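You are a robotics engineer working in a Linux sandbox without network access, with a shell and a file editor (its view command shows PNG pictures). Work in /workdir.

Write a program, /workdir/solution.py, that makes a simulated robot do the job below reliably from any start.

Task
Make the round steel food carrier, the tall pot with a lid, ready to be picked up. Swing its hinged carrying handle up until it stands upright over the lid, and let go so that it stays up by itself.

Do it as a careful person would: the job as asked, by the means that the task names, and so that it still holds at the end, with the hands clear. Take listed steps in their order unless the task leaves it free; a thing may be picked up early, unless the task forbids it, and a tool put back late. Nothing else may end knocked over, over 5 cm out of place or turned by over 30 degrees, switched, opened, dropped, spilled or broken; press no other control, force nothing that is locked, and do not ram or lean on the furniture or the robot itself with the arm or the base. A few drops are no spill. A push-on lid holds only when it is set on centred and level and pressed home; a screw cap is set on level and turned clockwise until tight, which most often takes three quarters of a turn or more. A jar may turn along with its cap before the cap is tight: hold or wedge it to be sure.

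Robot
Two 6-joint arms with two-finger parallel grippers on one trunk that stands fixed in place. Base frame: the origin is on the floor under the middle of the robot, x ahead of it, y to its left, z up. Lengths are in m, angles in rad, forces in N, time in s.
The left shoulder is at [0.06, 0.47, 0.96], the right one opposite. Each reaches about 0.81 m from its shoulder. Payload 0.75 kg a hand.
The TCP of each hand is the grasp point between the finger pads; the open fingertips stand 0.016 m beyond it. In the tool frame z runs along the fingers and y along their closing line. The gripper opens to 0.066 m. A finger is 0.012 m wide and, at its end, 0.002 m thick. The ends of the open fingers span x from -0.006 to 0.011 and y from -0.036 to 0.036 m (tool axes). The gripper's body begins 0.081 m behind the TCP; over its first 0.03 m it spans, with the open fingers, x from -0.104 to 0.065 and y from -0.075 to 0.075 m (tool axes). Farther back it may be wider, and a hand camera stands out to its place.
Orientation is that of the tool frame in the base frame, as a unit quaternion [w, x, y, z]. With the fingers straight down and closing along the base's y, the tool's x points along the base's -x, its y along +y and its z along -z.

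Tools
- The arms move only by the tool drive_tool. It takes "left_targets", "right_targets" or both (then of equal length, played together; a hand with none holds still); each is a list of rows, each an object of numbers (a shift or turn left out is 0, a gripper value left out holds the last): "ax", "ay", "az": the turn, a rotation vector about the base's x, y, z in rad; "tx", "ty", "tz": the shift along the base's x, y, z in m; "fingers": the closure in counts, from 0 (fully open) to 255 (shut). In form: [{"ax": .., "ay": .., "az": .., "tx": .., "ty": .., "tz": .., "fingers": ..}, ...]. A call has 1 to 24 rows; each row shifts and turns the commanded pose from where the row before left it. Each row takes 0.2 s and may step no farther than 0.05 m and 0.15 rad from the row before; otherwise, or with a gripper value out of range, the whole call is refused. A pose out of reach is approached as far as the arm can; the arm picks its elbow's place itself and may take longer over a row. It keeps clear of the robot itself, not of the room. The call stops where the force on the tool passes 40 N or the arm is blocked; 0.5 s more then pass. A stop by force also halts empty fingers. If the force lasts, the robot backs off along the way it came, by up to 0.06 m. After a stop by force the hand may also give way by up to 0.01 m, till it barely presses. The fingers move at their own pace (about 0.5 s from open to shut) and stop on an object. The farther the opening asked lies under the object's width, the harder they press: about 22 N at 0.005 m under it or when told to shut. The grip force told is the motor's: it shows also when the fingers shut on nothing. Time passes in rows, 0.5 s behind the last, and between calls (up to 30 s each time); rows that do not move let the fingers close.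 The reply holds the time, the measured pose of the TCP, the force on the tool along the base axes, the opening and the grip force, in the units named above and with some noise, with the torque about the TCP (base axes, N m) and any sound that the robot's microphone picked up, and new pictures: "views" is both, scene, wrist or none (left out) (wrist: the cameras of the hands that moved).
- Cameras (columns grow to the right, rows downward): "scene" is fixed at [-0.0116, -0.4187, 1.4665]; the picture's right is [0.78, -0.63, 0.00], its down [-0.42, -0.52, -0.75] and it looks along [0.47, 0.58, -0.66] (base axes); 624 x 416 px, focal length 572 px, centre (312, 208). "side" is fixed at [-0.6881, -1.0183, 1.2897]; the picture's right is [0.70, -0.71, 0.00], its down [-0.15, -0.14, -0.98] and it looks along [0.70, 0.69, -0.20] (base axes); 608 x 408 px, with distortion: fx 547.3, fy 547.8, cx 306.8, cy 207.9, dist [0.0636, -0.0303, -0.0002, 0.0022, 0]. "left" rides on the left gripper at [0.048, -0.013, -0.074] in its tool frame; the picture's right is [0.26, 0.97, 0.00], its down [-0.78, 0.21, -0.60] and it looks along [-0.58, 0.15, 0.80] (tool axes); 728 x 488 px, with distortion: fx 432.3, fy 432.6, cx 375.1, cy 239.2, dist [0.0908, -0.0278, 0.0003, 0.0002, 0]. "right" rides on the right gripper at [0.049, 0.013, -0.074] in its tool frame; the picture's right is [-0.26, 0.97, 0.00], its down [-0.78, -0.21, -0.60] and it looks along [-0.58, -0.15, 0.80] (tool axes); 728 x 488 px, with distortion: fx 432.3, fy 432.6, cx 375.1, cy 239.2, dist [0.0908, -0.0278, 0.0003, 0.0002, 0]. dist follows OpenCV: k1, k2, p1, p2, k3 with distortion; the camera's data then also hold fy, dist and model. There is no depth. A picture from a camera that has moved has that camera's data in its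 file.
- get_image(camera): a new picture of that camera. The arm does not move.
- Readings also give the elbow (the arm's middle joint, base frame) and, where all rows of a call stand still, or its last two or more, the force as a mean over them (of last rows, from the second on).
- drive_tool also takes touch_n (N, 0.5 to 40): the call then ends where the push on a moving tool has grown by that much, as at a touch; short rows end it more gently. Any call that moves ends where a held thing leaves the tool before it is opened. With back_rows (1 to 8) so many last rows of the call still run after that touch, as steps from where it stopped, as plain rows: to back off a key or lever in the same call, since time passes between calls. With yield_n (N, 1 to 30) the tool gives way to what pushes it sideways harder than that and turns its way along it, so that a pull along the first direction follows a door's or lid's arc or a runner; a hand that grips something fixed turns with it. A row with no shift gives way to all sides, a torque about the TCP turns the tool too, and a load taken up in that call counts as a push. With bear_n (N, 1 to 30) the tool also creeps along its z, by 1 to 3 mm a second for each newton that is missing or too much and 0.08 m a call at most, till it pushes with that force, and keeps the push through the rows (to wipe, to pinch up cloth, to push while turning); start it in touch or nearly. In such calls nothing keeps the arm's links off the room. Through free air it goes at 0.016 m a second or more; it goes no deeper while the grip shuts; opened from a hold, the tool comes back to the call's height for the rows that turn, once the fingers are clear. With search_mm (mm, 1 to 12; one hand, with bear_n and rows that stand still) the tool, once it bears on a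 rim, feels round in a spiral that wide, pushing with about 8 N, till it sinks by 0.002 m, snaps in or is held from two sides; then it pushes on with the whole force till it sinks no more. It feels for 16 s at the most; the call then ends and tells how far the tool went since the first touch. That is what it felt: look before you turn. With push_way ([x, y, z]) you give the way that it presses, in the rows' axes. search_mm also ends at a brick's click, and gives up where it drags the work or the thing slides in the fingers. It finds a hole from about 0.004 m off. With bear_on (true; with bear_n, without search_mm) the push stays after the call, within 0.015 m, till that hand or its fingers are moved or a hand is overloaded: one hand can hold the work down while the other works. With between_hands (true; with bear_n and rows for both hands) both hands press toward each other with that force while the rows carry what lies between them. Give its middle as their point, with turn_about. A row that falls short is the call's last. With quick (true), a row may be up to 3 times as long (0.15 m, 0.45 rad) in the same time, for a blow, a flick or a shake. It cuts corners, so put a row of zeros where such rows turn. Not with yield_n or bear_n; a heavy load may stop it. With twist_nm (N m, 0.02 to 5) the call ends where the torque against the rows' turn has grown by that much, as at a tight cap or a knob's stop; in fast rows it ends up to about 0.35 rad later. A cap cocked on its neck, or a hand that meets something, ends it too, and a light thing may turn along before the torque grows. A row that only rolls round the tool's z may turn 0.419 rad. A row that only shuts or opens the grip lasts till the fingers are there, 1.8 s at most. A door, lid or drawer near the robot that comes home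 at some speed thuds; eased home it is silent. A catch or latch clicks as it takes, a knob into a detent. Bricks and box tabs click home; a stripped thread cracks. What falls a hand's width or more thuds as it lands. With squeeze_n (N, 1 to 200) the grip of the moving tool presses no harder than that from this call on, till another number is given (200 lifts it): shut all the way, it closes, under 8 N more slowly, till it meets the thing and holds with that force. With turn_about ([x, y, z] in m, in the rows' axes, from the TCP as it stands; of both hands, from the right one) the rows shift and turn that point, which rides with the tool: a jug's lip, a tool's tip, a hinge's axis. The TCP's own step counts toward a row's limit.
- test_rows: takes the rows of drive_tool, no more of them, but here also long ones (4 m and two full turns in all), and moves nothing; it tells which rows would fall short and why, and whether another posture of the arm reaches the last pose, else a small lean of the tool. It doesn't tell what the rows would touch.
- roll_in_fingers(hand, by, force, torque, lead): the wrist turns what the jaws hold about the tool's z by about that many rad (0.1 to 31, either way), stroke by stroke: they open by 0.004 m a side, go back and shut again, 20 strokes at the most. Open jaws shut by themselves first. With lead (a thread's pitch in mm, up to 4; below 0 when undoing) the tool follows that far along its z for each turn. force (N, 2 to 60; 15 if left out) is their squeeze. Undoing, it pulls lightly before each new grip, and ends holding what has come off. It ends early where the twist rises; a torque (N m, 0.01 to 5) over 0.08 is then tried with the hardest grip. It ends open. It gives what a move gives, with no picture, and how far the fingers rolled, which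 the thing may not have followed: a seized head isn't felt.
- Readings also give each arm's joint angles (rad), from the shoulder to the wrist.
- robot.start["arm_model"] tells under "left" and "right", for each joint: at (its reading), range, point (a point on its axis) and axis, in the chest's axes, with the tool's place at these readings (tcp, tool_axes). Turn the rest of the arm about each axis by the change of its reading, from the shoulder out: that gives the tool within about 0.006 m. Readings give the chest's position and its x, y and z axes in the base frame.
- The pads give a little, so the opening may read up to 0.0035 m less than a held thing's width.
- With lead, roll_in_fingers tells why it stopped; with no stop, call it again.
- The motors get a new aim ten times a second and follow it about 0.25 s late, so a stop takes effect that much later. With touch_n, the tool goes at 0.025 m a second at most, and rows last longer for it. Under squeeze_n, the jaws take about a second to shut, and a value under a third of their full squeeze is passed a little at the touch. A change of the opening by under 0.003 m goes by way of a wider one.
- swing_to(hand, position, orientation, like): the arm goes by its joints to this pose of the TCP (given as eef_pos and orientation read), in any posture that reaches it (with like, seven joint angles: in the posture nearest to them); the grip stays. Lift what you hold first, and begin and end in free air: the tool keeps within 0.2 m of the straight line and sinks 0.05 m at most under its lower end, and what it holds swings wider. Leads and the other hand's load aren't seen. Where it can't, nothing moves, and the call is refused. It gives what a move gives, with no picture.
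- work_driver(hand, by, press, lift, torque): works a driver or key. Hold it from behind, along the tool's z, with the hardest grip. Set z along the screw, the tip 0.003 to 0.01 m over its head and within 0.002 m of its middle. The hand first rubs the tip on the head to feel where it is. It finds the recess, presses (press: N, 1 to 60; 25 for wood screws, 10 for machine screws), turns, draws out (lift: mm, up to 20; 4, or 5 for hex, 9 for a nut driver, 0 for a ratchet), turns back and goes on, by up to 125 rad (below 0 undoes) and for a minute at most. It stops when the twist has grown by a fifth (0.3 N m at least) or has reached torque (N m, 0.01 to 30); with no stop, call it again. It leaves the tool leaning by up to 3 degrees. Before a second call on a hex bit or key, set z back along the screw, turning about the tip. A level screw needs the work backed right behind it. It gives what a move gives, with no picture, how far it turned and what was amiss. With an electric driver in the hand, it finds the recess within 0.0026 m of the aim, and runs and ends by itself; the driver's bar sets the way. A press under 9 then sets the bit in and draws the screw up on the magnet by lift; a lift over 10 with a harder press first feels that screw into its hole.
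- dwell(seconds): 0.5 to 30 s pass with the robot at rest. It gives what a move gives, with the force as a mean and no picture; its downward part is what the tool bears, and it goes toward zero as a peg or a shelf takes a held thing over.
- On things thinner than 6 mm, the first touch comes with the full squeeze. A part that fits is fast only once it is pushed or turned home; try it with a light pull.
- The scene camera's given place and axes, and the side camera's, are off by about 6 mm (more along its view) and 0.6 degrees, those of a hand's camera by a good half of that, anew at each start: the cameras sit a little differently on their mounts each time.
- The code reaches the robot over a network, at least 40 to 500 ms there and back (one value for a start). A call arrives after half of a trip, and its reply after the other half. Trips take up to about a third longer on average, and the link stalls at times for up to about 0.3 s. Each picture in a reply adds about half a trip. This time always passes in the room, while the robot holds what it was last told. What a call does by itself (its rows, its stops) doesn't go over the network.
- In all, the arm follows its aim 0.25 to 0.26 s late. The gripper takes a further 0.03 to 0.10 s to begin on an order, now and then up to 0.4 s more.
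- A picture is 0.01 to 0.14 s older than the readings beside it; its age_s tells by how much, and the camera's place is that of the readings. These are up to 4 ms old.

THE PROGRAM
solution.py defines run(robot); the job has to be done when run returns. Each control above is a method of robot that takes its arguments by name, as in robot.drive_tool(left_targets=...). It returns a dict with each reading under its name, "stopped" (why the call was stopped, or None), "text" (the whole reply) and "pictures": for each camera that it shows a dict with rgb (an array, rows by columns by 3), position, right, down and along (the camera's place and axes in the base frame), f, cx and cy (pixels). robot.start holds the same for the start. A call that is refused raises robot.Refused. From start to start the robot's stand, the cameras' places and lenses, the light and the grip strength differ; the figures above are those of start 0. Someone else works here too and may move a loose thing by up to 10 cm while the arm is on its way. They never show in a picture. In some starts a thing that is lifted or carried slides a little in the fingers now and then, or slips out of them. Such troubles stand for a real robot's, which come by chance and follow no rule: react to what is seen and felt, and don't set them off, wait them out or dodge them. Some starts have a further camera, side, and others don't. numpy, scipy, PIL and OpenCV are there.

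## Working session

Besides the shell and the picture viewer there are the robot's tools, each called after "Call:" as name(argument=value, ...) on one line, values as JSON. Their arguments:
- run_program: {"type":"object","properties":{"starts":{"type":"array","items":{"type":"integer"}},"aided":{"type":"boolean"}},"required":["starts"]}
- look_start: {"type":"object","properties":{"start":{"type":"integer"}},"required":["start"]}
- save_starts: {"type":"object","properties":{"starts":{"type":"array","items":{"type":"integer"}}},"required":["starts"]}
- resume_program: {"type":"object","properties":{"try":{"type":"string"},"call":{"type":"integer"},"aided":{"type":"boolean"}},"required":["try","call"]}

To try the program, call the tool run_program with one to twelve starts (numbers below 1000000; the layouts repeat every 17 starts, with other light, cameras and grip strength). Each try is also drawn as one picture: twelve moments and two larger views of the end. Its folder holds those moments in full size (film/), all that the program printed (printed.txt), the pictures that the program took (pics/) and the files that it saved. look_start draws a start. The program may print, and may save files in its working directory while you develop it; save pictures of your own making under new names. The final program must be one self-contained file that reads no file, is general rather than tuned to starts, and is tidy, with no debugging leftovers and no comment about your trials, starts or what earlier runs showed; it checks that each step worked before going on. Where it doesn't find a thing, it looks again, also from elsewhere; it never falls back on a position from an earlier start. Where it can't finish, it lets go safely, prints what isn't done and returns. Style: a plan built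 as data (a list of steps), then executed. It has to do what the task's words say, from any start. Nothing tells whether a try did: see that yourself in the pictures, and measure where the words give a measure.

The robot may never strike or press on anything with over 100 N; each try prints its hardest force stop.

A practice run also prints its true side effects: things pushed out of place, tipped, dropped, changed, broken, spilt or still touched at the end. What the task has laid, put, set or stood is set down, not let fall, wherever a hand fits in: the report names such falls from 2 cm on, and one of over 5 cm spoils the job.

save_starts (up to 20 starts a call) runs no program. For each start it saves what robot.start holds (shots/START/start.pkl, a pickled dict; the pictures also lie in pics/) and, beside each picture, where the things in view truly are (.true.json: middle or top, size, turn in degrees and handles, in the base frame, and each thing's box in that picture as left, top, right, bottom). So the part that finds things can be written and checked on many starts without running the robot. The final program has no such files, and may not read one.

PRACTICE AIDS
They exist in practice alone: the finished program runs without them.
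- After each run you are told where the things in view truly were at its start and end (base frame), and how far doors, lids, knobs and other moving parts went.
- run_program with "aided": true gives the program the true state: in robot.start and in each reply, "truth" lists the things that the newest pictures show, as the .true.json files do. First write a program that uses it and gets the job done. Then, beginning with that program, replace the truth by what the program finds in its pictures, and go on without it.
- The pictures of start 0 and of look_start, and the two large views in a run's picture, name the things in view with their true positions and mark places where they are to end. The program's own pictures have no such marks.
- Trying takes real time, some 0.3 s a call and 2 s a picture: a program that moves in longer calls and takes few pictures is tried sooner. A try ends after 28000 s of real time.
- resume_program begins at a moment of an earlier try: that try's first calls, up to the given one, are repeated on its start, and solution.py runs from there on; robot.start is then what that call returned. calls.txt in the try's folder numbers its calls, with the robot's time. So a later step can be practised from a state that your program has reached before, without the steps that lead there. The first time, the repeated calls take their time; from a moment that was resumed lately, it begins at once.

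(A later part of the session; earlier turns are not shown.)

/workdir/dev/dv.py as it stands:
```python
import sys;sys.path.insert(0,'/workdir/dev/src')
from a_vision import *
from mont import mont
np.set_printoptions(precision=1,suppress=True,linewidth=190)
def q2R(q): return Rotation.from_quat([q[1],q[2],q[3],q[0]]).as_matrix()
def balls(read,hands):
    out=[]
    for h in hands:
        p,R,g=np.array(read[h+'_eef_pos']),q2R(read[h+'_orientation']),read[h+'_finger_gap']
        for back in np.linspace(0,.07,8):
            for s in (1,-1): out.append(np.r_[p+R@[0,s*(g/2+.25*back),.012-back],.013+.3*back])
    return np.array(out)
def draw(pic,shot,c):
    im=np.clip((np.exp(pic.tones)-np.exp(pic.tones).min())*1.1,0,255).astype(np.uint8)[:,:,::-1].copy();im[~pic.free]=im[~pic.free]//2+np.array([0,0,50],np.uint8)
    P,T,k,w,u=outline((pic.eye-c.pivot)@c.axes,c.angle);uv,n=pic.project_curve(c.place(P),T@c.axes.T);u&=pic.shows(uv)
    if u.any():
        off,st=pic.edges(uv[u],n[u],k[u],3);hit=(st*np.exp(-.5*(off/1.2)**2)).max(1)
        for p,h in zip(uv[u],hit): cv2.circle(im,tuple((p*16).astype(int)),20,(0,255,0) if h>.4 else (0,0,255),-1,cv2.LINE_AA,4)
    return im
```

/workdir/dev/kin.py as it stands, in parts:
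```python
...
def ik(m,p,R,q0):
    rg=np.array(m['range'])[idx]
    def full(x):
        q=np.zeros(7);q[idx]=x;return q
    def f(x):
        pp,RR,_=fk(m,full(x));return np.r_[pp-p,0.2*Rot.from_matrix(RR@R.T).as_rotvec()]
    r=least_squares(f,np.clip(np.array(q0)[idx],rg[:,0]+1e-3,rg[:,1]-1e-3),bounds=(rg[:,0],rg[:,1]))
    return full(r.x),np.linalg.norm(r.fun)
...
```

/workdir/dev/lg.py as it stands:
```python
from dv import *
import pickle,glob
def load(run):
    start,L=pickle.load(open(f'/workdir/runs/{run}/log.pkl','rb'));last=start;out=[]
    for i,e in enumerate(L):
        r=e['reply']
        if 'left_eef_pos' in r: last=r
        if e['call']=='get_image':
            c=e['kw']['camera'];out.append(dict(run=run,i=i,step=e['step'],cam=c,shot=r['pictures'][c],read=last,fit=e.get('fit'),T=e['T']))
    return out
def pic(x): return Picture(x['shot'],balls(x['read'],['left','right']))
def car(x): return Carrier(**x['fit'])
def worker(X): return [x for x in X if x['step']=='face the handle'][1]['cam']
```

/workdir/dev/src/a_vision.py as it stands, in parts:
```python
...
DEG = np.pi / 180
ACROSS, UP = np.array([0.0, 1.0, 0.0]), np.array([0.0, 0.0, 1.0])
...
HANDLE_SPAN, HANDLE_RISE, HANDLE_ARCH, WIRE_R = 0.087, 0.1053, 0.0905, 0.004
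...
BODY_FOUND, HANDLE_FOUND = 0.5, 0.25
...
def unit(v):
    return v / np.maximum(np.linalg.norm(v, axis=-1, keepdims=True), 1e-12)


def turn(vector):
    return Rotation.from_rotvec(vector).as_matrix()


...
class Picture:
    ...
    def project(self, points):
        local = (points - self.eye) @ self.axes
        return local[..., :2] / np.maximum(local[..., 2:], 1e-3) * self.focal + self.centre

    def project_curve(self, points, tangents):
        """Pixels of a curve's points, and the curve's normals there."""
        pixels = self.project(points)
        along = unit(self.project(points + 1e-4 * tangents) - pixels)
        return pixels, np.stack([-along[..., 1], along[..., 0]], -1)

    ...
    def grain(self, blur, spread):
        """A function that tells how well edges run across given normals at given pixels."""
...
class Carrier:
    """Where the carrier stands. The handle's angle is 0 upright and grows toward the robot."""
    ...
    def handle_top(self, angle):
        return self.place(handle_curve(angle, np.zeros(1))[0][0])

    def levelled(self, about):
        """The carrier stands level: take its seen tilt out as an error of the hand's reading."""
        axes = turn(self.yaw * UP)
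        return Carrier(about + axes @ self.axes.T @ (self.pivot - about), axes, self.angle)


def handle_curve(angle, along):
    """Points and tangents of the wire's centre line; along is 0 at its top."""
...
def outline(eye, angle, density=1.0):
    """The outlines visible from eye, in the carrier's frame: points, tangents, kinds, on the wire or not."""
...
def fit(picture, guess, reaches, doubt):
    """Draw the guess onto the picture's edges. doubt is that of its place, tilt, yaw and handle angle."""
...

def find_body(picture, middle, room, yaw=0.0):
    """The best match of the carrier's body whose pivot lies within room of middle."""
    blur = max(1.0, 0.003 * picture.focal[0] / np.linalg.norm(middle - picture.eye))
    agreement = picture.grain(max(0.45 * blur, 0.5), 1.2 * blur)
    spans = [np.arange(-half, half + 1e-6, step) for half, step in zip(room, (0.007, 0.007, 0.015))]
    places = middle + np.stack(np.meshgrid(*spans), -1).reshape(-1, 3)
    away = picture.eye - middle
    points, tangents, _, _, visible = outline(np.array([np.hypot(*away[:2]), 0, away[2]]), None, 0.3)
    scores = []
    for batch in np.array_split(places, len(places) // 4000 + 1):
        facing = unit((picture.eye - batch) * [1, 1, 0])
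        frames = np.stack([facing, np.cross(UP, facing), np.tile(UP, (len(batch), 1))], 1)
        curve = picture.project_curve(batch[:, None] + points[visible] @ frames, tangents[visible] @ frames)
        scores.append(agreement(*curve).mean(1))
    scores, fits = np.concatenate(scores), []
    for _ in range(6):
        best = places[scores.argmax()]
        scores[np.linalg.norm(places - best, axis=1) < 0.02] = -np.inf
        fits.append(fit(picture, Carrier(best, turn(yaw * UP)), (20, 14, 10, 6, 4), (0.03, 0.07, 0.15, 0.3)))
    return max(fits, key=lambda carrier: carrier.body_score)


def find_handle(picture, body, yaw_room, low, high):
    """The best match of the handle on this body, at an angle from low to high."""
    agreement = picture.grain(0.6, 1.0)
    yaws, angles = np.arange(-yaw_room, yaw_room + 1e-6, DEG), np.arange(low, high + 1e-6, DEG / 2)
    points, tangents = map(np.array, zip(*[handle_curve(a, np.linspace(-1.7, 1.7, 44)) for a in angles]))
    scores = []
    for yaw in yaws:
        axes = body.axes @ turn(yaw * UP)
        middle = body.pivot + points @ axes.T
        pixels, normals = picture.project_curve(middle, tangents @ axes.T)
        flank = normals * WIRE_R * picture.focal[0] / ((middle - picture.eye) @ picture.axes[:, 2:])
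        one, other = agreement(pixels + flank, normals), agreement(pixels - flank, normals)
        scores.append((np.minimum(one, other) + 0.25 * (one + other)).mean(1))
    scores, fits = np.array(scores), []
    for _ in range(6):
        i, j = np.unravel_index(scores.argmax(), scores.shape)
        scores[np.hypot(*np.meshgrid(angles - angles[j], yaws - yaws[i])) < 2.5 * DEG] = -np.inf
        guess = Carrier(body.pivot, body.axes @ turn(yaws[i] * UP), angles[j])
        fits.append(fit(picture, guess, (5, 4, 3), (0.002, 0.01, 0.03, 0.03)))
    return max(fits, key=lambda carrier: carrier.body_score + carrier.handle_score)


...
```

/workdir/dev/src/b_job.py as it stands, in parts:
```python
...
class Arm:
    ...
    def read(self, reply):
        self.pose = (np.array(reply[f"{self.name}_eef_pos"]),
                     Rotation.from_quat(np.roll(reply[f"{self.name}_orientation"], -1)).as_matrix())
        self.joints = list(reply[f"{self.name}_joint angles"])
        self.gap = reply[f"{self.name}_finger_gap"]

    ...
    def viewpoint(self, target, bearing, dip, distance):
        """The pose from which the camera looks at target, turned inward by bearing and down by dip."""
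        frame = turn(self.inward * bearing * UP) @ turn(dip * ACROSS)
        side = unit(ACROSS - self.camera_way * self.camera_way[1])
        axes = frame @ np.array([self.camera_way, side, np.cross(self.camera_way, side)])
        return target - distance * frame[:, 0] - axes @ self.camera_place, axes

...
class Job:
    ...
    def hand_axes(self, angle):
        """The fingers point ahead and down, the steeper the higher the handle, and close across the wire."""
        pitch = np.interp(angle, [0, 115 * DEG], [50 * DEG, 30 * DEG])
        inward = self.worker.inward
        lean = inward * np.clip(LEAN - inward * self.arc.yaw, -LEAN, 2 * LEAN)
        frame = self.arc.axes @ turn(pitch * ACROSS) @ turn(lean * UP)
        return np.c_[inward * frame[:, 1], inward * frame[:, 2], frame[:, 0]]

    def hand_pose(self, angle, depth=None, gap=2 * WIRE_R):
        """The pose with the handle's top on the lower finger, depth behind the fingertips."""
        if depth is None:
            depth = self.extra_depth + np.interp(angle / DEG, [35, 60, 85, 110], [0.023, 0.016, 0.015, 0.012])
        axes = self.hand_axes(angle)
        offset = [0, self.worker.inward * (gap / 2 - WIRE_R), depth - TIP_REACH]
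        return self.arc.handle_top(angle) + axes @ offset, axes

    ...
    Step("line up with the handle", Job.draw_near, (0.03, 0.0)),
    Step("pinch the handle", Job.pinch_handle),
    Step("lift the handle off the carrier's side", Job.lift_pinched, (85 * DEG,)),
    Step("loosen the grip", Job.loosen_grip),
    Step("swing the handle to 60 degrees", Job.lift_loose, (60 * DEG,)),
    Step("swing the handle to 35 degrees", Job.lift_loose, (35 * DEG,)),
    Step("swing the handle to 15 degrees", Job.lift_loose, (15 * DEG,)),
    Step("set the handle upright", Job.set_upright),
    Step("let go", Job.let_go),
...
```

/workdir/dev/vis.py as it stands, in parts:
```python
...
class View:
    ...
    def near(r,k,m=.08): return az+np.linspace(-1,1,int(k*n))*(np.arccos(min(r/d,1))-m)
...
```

View /workdir/view/m.jpg

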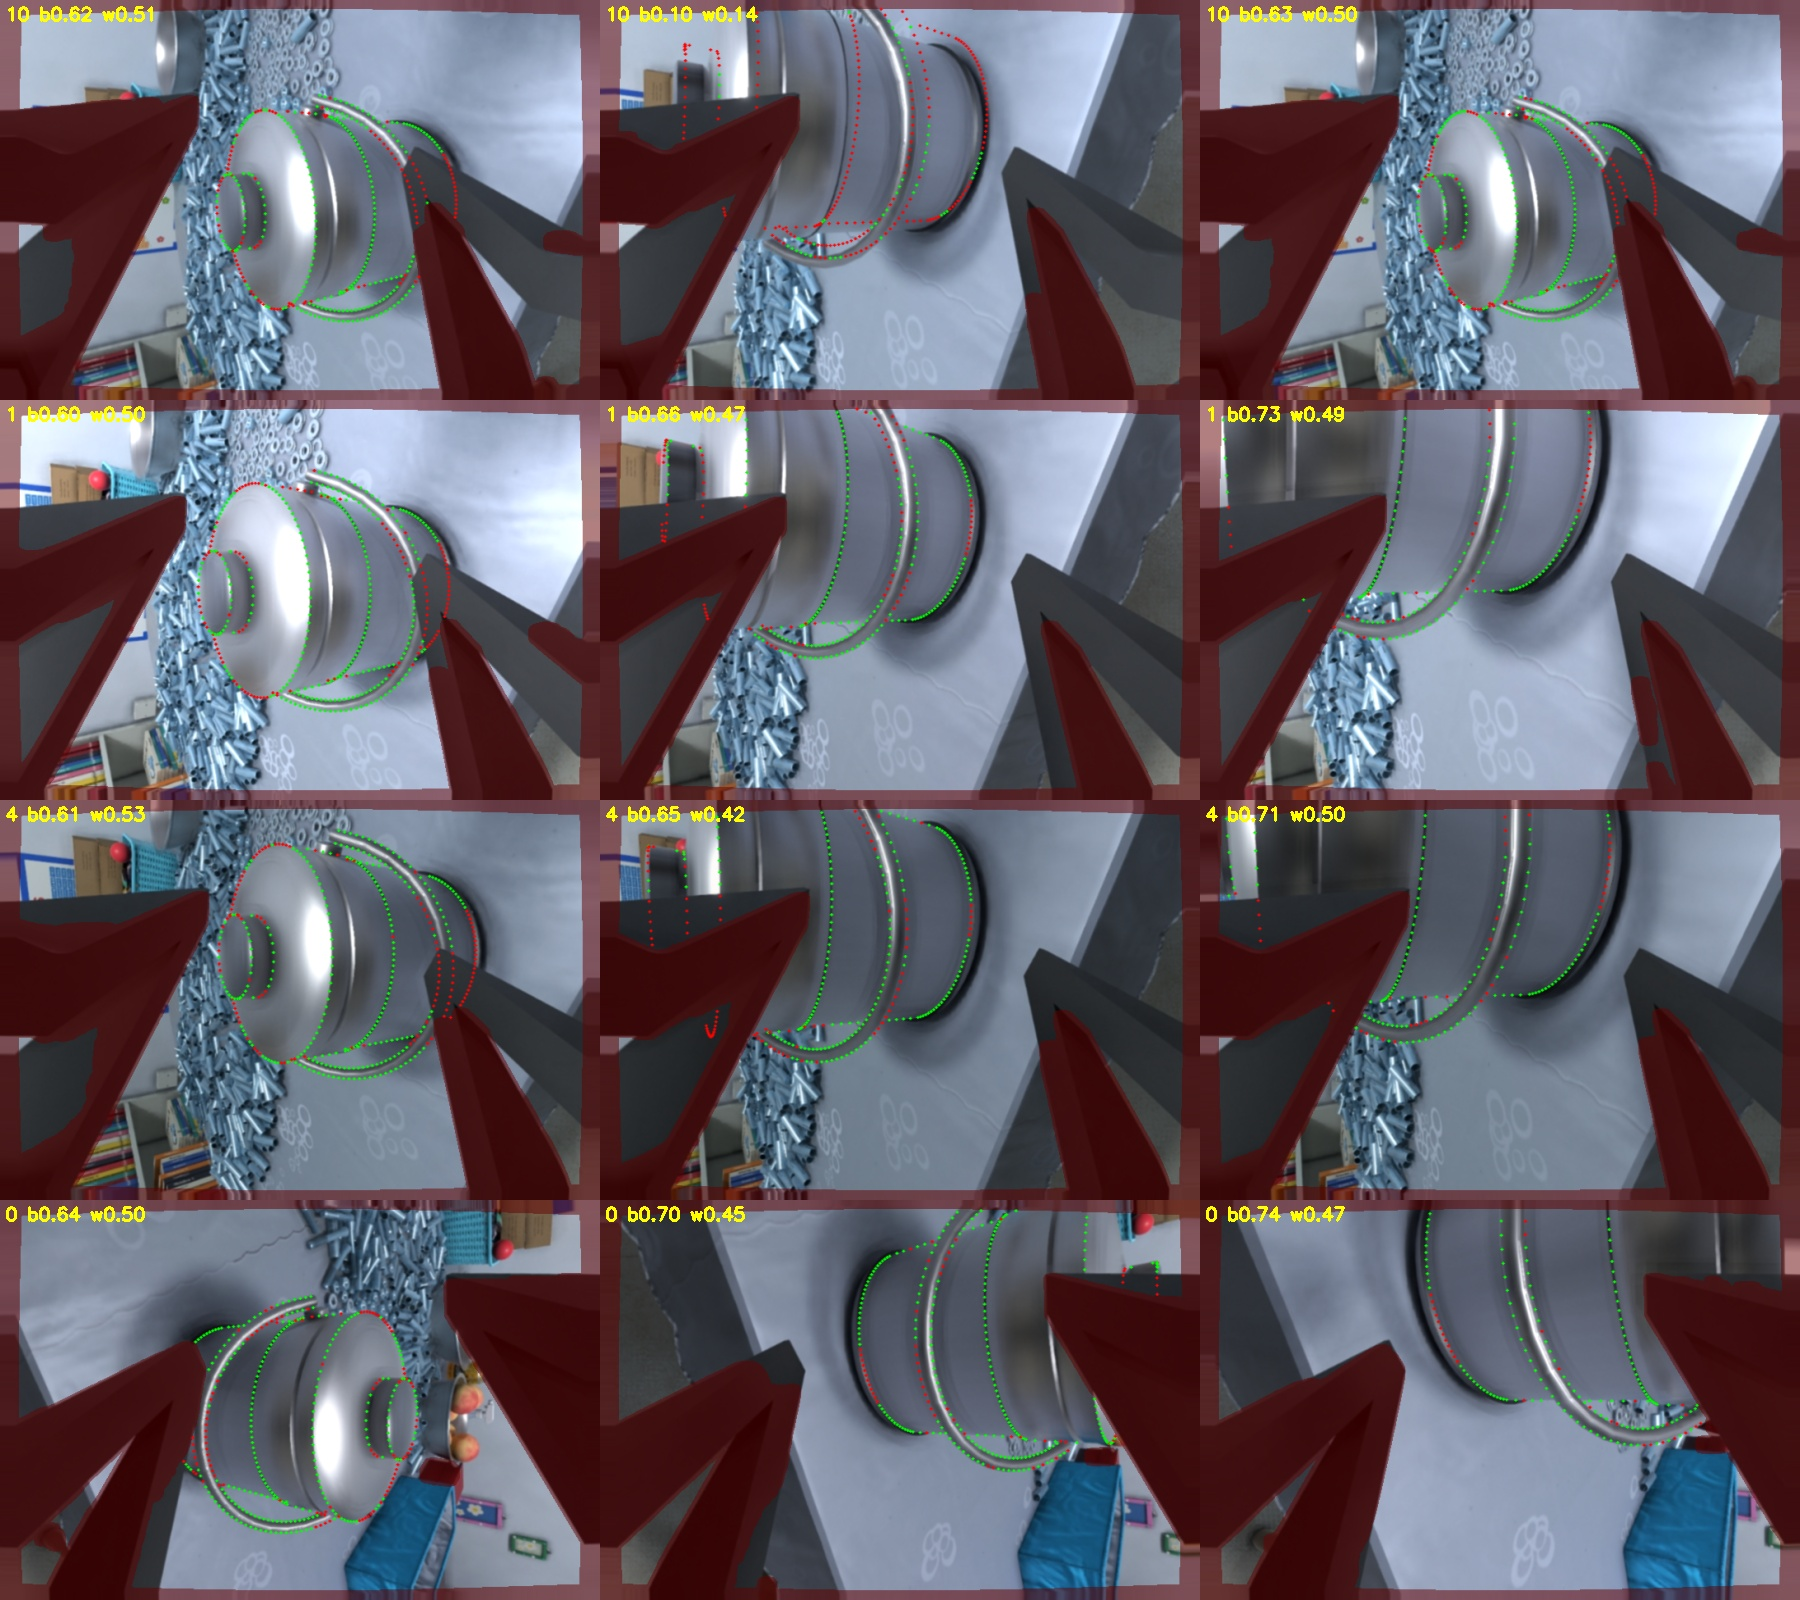

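```bash
cd /workdir/dev; python - <<'E'
s=open('src/a_vision.py').read()
a=s.index('def find_body(');b=s.index('def find_handle(')
s=s[:a]+'''def grid(room, steps):
    spans = [step * np.arange(-round(half / step), round(half / step) + 1) for half, step in zip(room, steps)]
    return np.stack(np.meshgrid(*spans), -1).reshape(-1, len(room))


def peaks(places, scores, apart):
    """The six best places that lie this far apart."""
    scores = np.array(scores)
    for _ in range(6):
        best = places[scores.argmax()]
        scores[np.linalg.norm(places - best, axis=1) < apart] = -np.inf
        yield best


def best_of(fits):
    return max(fits, key=lambda carrier: carrier.body_score + carrier.handle_score)


def find_body(picture, near, room):
    """The best match of the carrier's body whose pivot lies within room of near's."""
    away = picture.eye - near.pivot
    blur = max(1.0, 0.003 * picture.focal[0] / np.linalg.norm(away))
    agreement = picture.grain(max(0.45 * blur, 0.5), 1.2 * blur)
    places = near.pivot + grid(room, (0.007, 0.007, 0.015))
    points, tangents, _, _, visible = outline(np.array([np.hypot(*away[:2]), 0, away[2]]), None, 0.3)
    scores = []
    for batch in np.array_split(places, len(places) // 4000 + 1):
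        facing = unit((picture.eye - batch) * [1, 1, 0])
        frames = np.stack([facing, np.cross(UP, facing), np.tile(UP, (len(batch), 1))], 1)
        curve = picture.project_curve(batch[:, None] + points[visible] @ frames, tangents[visible] @ frames)
        scores.extend(agreement(*curve).mean(1))
    return best_of(fit(picture, Carrier(place, turn(near.yaw * UP)), (20, 14, 10, 6, 4), (0.03, 0.07, 0.15, 0.3))
                   for place in peaks(places, scores, 0.02))


def find_handle(picture, body, yaw_room):
    """The best match of the handle on this body."""
    agreement = picture.grain(0.6, 1.0)
    yaws, angles = grid([yaw_room], [DEG])[:, 0], grid([120 * DEG], [DEG / 2])[:, 0]
    points, tangents = map(np.array, zip(*[handle_curve(a, np.linspace(-1.7, 1.7, 44)) for a in angles]))
    scores = []
    for yaw in yaws:
        axes = body.axes @ turn(yaw * UP)
        middle = body.pivot + points @ axes.T
        pixels, normals = picture.project_curve(middle, tangents @ axes.T)
        flank = normals * WIRE_R * picture.focal[0] / ((middle - picture.eye) @ picture.axes[:, 2:])
        one, other = agreement(pixels + flank, normals), agreement(pixels - flank, normals)
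        scores.extend((np.minimum(one, other) + 0.25 * (one + other)).mean(1))
    pairs = np.array([(yaw, angle) for yaw in yaws for angle in angles])
    return best_of(fit(picture, Carrier(body.pivot, body.axes @ turn(yaw * UP), angle), (5, 4, 3),
                       (0.002, 0.01, 0.03, 0.03)) for yaw, angle in peaks(pairs, scores, 2.5 * DEG))


def recognise(picture, near, room, yaw_room):
    """The carrier and its handle, within room and yaw_room of near; None if they don't show."""
    body = find_body(picture, near, room)
    if body.body_score < BODY_FOUND:
        return None
    carrier = find_handle(picture, body, yaw_room)
    return carrier if carrier.handle_score >= HANDLE_FOUND else None


def refine(picture, known):
    """The carrier in a close-up, given its pose from a little farther off; None if it isn't there."""
    agreement = picture.grain(1.2, 4.0)
    places = known.pivot + grid((0.026, 0.026, 0.024), (0.002, 0.002, 0.004)) @ picture.axes.T
    points, tangents, _, _, visible = outline((picture.eye - known.pivot) @ known.axes, known.angle, 0.6)
    points, tangents = points[visible] @ known.axes.T, tangents[visible] @ known.axes.T
    scores = agreement(*picture.project_curve(places[:, None] + points, tangents)).mean(1)
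    carrier = best_of(fit(picture, Carrier(place, known.axes, known.angle), (12, 9, 6, 4),
                          (0.008, 0.012, 0.015, 0.01)) for place in peaks(places, scores, 0.005))
    return carrier if carrier.body_score >= 0.8 * BODY_FOUND and carrier.handle_score >= HANDLE_FOUND else None
'''
open('src/a_vision.py','w').write(s)
E
cat > t8.py <<'E'
from lg import *
import time
for run in sorted(glob.glob('/workdir/runs/00[67]_*')):
    X=load(run.split('/')[-1]);w=worker(X);W=[x for x in X if x['cam']==w and x['step']!='find the carrier'][:3]
    c=car(W[0]);tcp=np.array(W[0]['read'][w+'_eef_pos']);o=run[-8:]
    for x in W[1:]:
        if x['step']=='face the handle': break
        lev=c.levelled(tcp);tcp=np.array(x['read'][w+'_eef_pos']);pred=tcp+c.axes@lev.axes.T@(lev.pivot-tcp)
        t=time.time();n=refine(pic(x),c);R=q2R(x['read'][w+'_orientation'])
        o+=f" | {time.time()-t:.1f}s raw {(n.pivot-c.pivot)@R*1000} pred {(n.pivot-pred)@R*1000} vs old {(n.handle_top(n.angle)-car(x).handle_top(x['fit']['angle']))@R*1000 if x['fit'] else ''} b{n.body_score:.2f} w{n.handle_score:.2f}"
        c=n
    print(o)
E
python t8.py
```

```text
6_start7 | 3.9s raw [-13.1  -3.7   1.8] pred [-7.8 -0.3  2. ] vs old [-0.1 -0.   0. ] b0.68 w0.36 | 4.8s raw [-1.8 -4.8  0.2] pred [-1.1 -1.8  1.3] vs old [-0.1 -0.1 -0. ] b0.70 w0.38
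7_start0 | 1.4s raw [-12.5   9.8   3.2] pred [-9.7  7.4  2.8] vs old [ 0.2  0.4 -0.2] b0.71 w0.49 | 2.1s raw [0.3 7.6 1.9] pred [1.2 5.  2.9] vs old [ 0.2  0.  -0. ] b0.74 w0.47
7_start1 | 3.1s raw [-3.9 -3.9  1.3] pred [-3.2 -3.5  2.1] vs old [-0.  0.  0.] b0.66 w0.47 | 1.3s raw [-0.6 -2.7  0.3] pred [-0.1 -2.6  0.8] vs old [-0.1 -0.   0.2] b0.72 w0.49
_start10 | 2.6s raw [-16.5  -9.6   2.7] pred [-11.8  -5.3   1.1] vs old  b0.70 w0.44
_start11 | 1.6s raw [-2.8  4.8  0.4] pred [-4.   4.1  0.6] vs old [ 0.1 -0.  -0.1] b0.65 w0.40 | 6.1s raw [-1.3  0.1 -0.5] pred [-1.5 -0.1 -0.7] vs old [-0. -0. -0.] b0.70 w0.47
_start13 | 1.5s raw [ 8.7  4.4 -2.3] pred [5.3 2.4 2.1] vs old [-0.2 -0.1 -0. ] b0.70 w0.39 | 2.1s raw [-2.3  3.   0.7] pred [-2.5  0.6  0.6] vs old [-0.8 -0.1  1.3] b0.55 w0.53
7_start2 | 2.3s raw [-1.1 -1.  -0.2] pred [-1.2 -0.8  2.5] vs old [-0.  0.  0.] b0.74 w0.52 | 1.3s raw [-0.7  0.   0.3] pred [-0.5  0.5  0.5] vs old [-0.1  0.  -0. ] b0.70 w0.58
7_start3 | 4.0s raw [ 2.7  1.3 -0.4] pred [1.3 1.7 2.5] vs old [-0.  0. -0.] b0.74 w0.40 | 3.3s raw [ 0.3 -0.4  0.4] pred [0.3 1.4 0.9] vs old [-0.1  0.   0.1] b0.51 w0.56
7_start4 | 1.3s raw [-12.6   5.9   3.2] pred [-8.8  7.6  1.3] vs old [-0.1 -0.2  0.1] b0.66 w0.43 | 3.3s raw [-4.6 -1.7 -0.6] pred [-4.2  0.8 -0.3] vs old [ 0.1 -0.  -0.1] b0.72 w0.48
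7_start5 | 2.8s raw [-5.7  7.6  2.5] pred [-5.   7.2  1.5] vs old [-0.1  0.   0. ] b0.76 w0.56 | 1.3s raw [0.8 2.2 1.4] pred [0.9 2.  1.6] vs old [-0.2 -0.   0.2] b0.68 w0.61
7_start6 | 4.2s raw [-10.5   0.4   1.4] pred [-6.6 -1.3  2.8] vs old [-0.1 -0.1  0.1] b0.71 w0.49 | 4.1s raw [-2.6  3.   0.4] pred [-1.9  1.2  1.2] vs old [-0. -0. -0.] b0.68 w0.62
7_start8 | 3.5s raw [-5.  -1.4  1.7] pred [-3.4 -0.4  2.3] vs old [0.1 0.2 0.2] b0.64 w0.38 | 2.4s raw [-0.8 -2.4  0.8] pred [-0.4 -1.4  1.4] vs old [-0.   0.   0.2] b0.72 w0.42
7_start9 | 2.1s raw [-10.1  -2.2   1.6] pred [-6.5 -3.6  2.4] vs old [-0.1 -0.   0.1] b0.76 w0.57 | 2.4s raw [-2.4  1.8 -0.7] pred [-2.  0. -0.] vs old [0.  0.  0.1] b0.73 w0.62
```

```bash
cd /workdir/dev; cat > zoom.py <<'E'
from lg import *
rows=[]
for run in sys.argv[1:]:
    X=load(run);w=worker(X);o=[]
    for step,k in (('pinch the handle',-1),('loosen the grip',-1),('swing the handle to 60 degrees',-1),('swing the handle to 35 degrees',-1),('set the handle upright',-1),('let go',-1)):
        Y=[x for x in X if x['step']==step and x['cam']!=w and x['fit']]
        if not Y: o.append(np.zeros((250,300,3),np.uint8));continue
        x=Y[k];v=pic(x);c=car(x);uv=v.project(c.handle_top(c.angle));up=unit(v.project(c.handle_top(c.angle)+.01*UP)-uv)
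        rgb=np.exp(v.tones);rgb=(255*((rgb-rgb.min())/(rgb.max()-rgb.min()))**.6).astype(np.uint8)[:,:,::-1]
        s=2.0;M=s*np.array([[-up[1],up[0]],[-up[0],-up[1]]]);M=np.c_[M,np.array([150,125])-M@uv]
        im=cv2.warpAffine(np.ascontiguousarray(rgb),M,(300,250),flags=cv2.INTER_CUBIC);cv2.circle(im,(150,125),2,(0,0,255),-1)
        cv2.putText(im,f"{run[9:]} {c.angle/DEG:.0f} g{x['read'][w+'_finger_gap']*1000:.1f}",(3,15),0,.5,(0,255,255),1);o.append(im)
    rows.append(np.hstack(o))
cv2.imwrite('/workdir/view/m.jpg',np.vstack(rows))
E
python zoom.py 006_start7 007_start0 007_start4 007_start13 007_start2 007_start9
```

```text
(no output)
```

View /workdir/view/m.jpg

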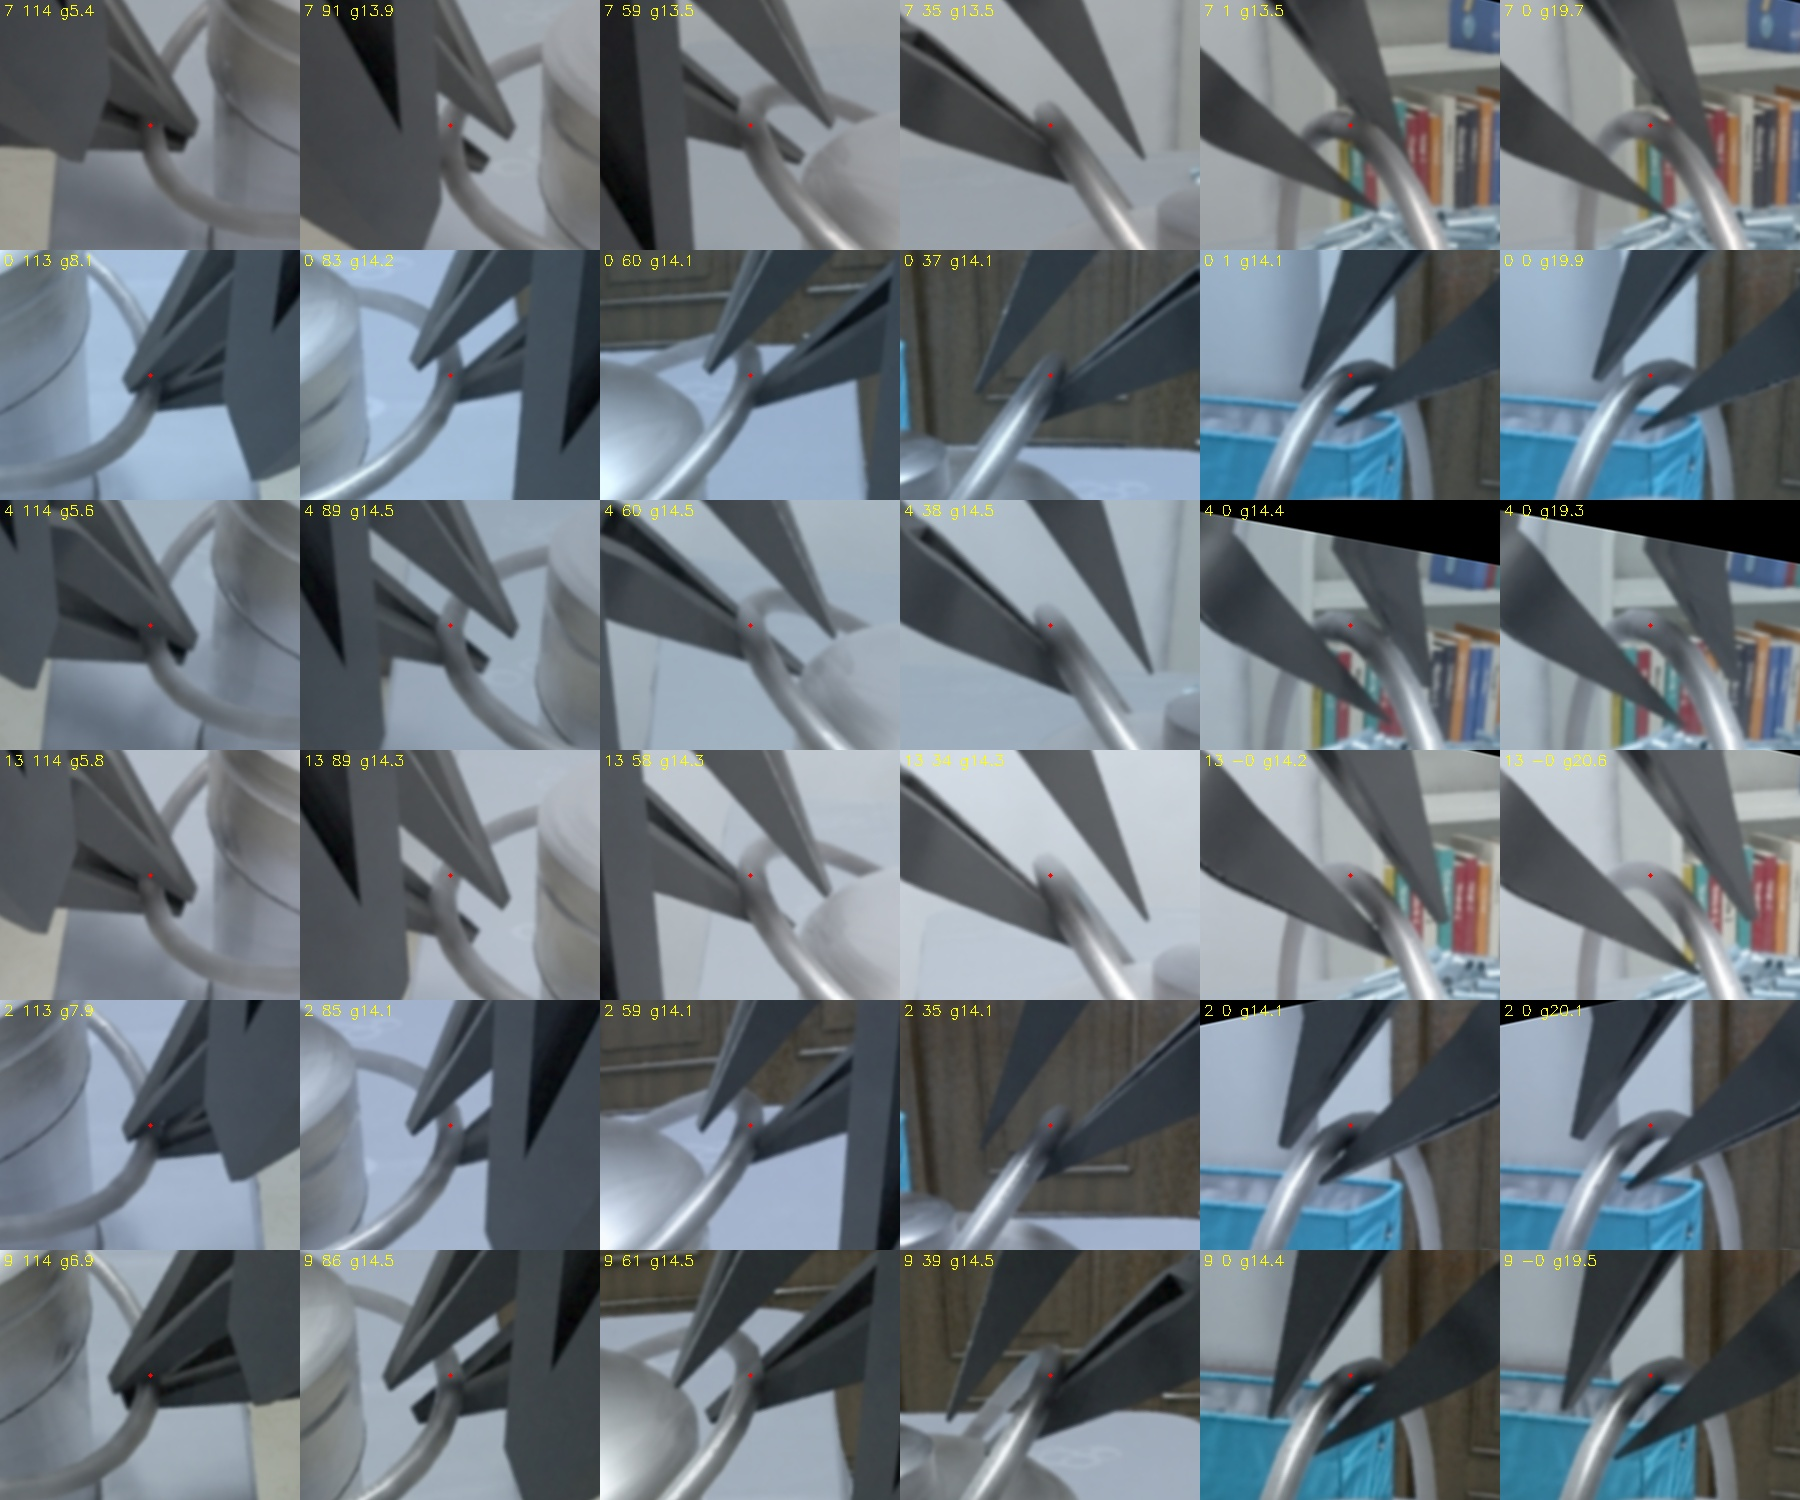

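```bash
cd /workdir/dev; cat > reach.py <<'E'
import sys,pickle,numpy as np,types
S=types.ModuleType('S');sys.modules['S']=S;exec(open('src/a_vision.py').read()+open('src/b_job.py').read(),S.__dict__)
import kin
np.set_printoptions(precision=2,suppress=True,linewidth=190)
class R: start=pickle.load(open('/workdir/shots/0/start.pkl','rb'))
j=S.Job(R);D=S.DEG
j.watcher,j.worker=j.arms;m=R.start['arm_model']['right'];ml=R.start['arm_model']['left']
for x in (.38,.43,.48,.53,.58,.63):
  for y in (-.15,-.05,.02,.07):
    j.arc=S.Carrier(np.array([x,y,.869]));q=np.array(S.WORK_POSTURE);o=[];q5=[]
    ax=j.hand_axes(114*D);cam=j.arc.place(-.02*S.UP)-.29*ax@j.worker.camera_way
    P=[(j.arc.place(np.array([-.17,-.06,.19])),j.hand_axes(0)),(cam-ax@j.worker.camera_place,ax),j.hand_pose(114*D,-.06),*[j.hand_pose(a*D) for a in (114,85,60,35,0)],j.hand_pose(0,-.11),j.hand_pose(114*D,-.12)]
    for p,A in P:
        q,e=kin.ik(m,p,A,q);o.append(e*1000);q5.append(q[5])
    w=[kin.ik(ml,*j.watcher.viewpoint(j.arc.pivot,*s),ml['at']) for s in S.WATCH_STANCES]
    print(x,y,'err',np.round(o).astype(int),'q5',np.array(q5),'watch',np.array([e*1000 for _,e in w]).round())
for spot in S.SEARCH_SPOTS: print(spot,[round(1000*kin.ik(R.start['arm_model'][a.name],*a.viewpoint(np.array(spot),*S.SEARCH_STANCE),a.rest_joints)[1]) for a in j.arms])
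E
python reach.py
```

```text
0.38 -0.15 err [0 0 0 0 0 0 0 0 0 0] q5 [-1.11 -1.02 -1.   -0.94 -0.8  -0.7  -0.61 -0.54 -0.9  -1.1 ] watch [0. 0. 0.]
0.38 -0.05 err [0 0 0 0 0 0 0 0 0 0] q5 [-1.1  -1.08 -1.   -0.91 -0.84 -0.79 -0.73 -0.7  -0.98 -1.1 ] watch [0. 0. 0.]
0.38 0.02 err [0 0 0 0 0 0 0 0 0 0] q5 [-1.14 -1.14 -1.02 -0.93 -0.89 -0.86 -0.83 -0.83 -1.07 -1.12] watch [0. 0. 0.]
0.38 0.07 err [0 0 0 0 0 0 0 0 0 0] q5 [-1.19 -1.22 -1.05 -0.95 -0.94 -0.93 -0.92 -0.96 -1.16 -1.14] watch [0. 0. 0.]
0.43 -0.15 err [0 0 0 0 0 0 0 0 0 0] q5 [-0.96 -0.91 -0.92 -0.87 -0.71 -0.59 -0.51 -0.5  -0.81 -1.  ] watch [0. 0. 0.]
0.43 -0.05 err [0 0 0 0 0 0 0 0 0 0] q5 [-1.   -0.98 -0.92 -0.84 -0.76 -0.7  -0.66 -0.68 -0.92 -1.01] watch [0. 0. 0.]
0.43 0.02 err [0 0 0 0 0 0 0 0 0 0] q5 [-1.06 -1.06 -0.94 -0.85 -0.81 -0.79 -0.78 -0.83 -1.03 -1.03] watch [0. 0. 0.]
0.43 0.07 err [0 0 0 0 0 0 0 0 0 0] q5 [-1.13 -1.15 -0.97 -0.88 -0.86 -0.87 -0.88 -0.98 -1.13 -1.05] watch [0. 0. 0.]
0.48 -0.15 err [0 0 0 0 0 0 0 0 0 0] q5 [-0.84 -0.81 -0.84 -0.8  -0.62 -0.49 -0.44 -0.5  -0.76 -0.9 ] watch [0. 0. 0.]
0.48 -0.05 err [0 0 0 0 0 0 0 0 0 0] q5 [-0.92 -0.9  -0.84 -0.76 -0.67 -0.62 -0.61 -0.68 -0.88 -0.92] watch [0. 0. 0.]
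0.48 0.02 err [0 0 0 0 0 0 0 0 0 0] q5 [-1.   -0.98 -0.86 -0.78 -0.74 -0.72 -0.74 -0.86 -1.01 -0.94] watch [0. 0. 0.]
0.48 0.07 err [0 0 0 0 0 0 0 0 0 0] q5 [-1.08 -1.09 -0.89 -0.81 -0.8  -0.82 -0.87 -1.07 -1.13 -0.97] watch [0. 0. 0.]
0.53 -0.15 err [0 0 0 0 0 0 0 0 0 0] q5 [-0.75 -0.71 -0.76 -0.71 -0.53 -0.41 -0.39 -0.53 -0.74 -0.8 ] watch [ 0. 15.  0.]
0.53 -0.05 err [0 0 0 0 0 0 0 0 0 0] q5 [-0.86 -0.82 -0.76 -0.69 -0.6  -0.56 -0.58 -0.72 -0.87 -0.83] watch [0. 0. 0.]
0.53 0.02 err [0 0 0 0 0 0 0 0 0 0] q5 [-0.95 -0.92 -0.78 -0.7  -0.67 -0.68 -0.73 -0.94 -1.02 -0.86] watch [0. 0. 0.]
0.53 0.07 err [ 0  0  0  0  0  0  0 12 12  0] q5 [-1.04 -1.06 -0.82 -0.74 -0.75 -0.78 -0.89 -1.15 -1.53 -0.89] watch [0. 0. 0.]
0.58 -0.15 err [0 0 0 0 0 0 0 0 0 0] q5 [-0.7  -0.62 -0.67 -0.62 -0.44 -0.34 -0.37 -0.59 -0.75 -0.71] watch [ 0. 38. 22.]
0.58 -0.05 err [0 0 0 0 0 0 0 0 0 0] q5 [-0.82 -0.75 -0.68 -0.6  -0.52 -0.51 -0.58 -0.81 -0.9  -0.74] watch [0. 0. 0.]
0.58 0.02 err [ 0  0  0  0  0  0  0  7 21  0] q5 [-0.93 -0.88 -0.71 -0.63 -0.61 -0.65 -0.76 -1.13 -1.53 -0.78] watch [0. 0. 0.]
0.58 0.07 err [ 0  2  0  0  0  0  0 34  4  0] q5 [-1.03 -1.1  -0.75 -0.69 -0.71 -0.78 -1.   -1.03 -1.35 -0.81] watch [0. 0. 0.]
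0.63 -0.15 err [0 0 0 0 0 0 0 0 0 0] q5 [-0.68 -0.54 -0.58 -0.53 -0.36 -0.29 -0.4  -0.69 -0.79 -0.62] watch [23. 62. 49.]
0.63 -0.05 err [0 0 0 0 0 0 0 0 0 0] q5 [-0.81 -0.69 -0.59 -0.52 -0.46 -0.49 -0.62 -1.04 -0.96 -0.65] watch [ 0. 23. 18.]
0.63 0.02 err [ 0  0  0  0  0  0  0 32  0  0] q5 [-0.93 -0.86 -0.63 -0.57 -0.58 -0.66 -0.86 -1.01 -1.4  -0.7 ] watch [0. 0. 1.]
0.63 0.07 err [ 0 16  0  0  0  0 18 59 24  0] q5 [-1.06 -0.99 -0.68 -0.65 -0.71 -0.85 -1.   -0.92 -1.23 -0.74] watch [0. 0. 0.]
(0.5, 0.0, 0.85) [0, 0]
(0.5, 0.2, 0.85) [0, 14]
(0.5, -0.2, 0.85) [14, 0]
(0.65, 0.0, 0.85) [0, 0]
(0.35, 0.0, 0.85) [0, 0]
```

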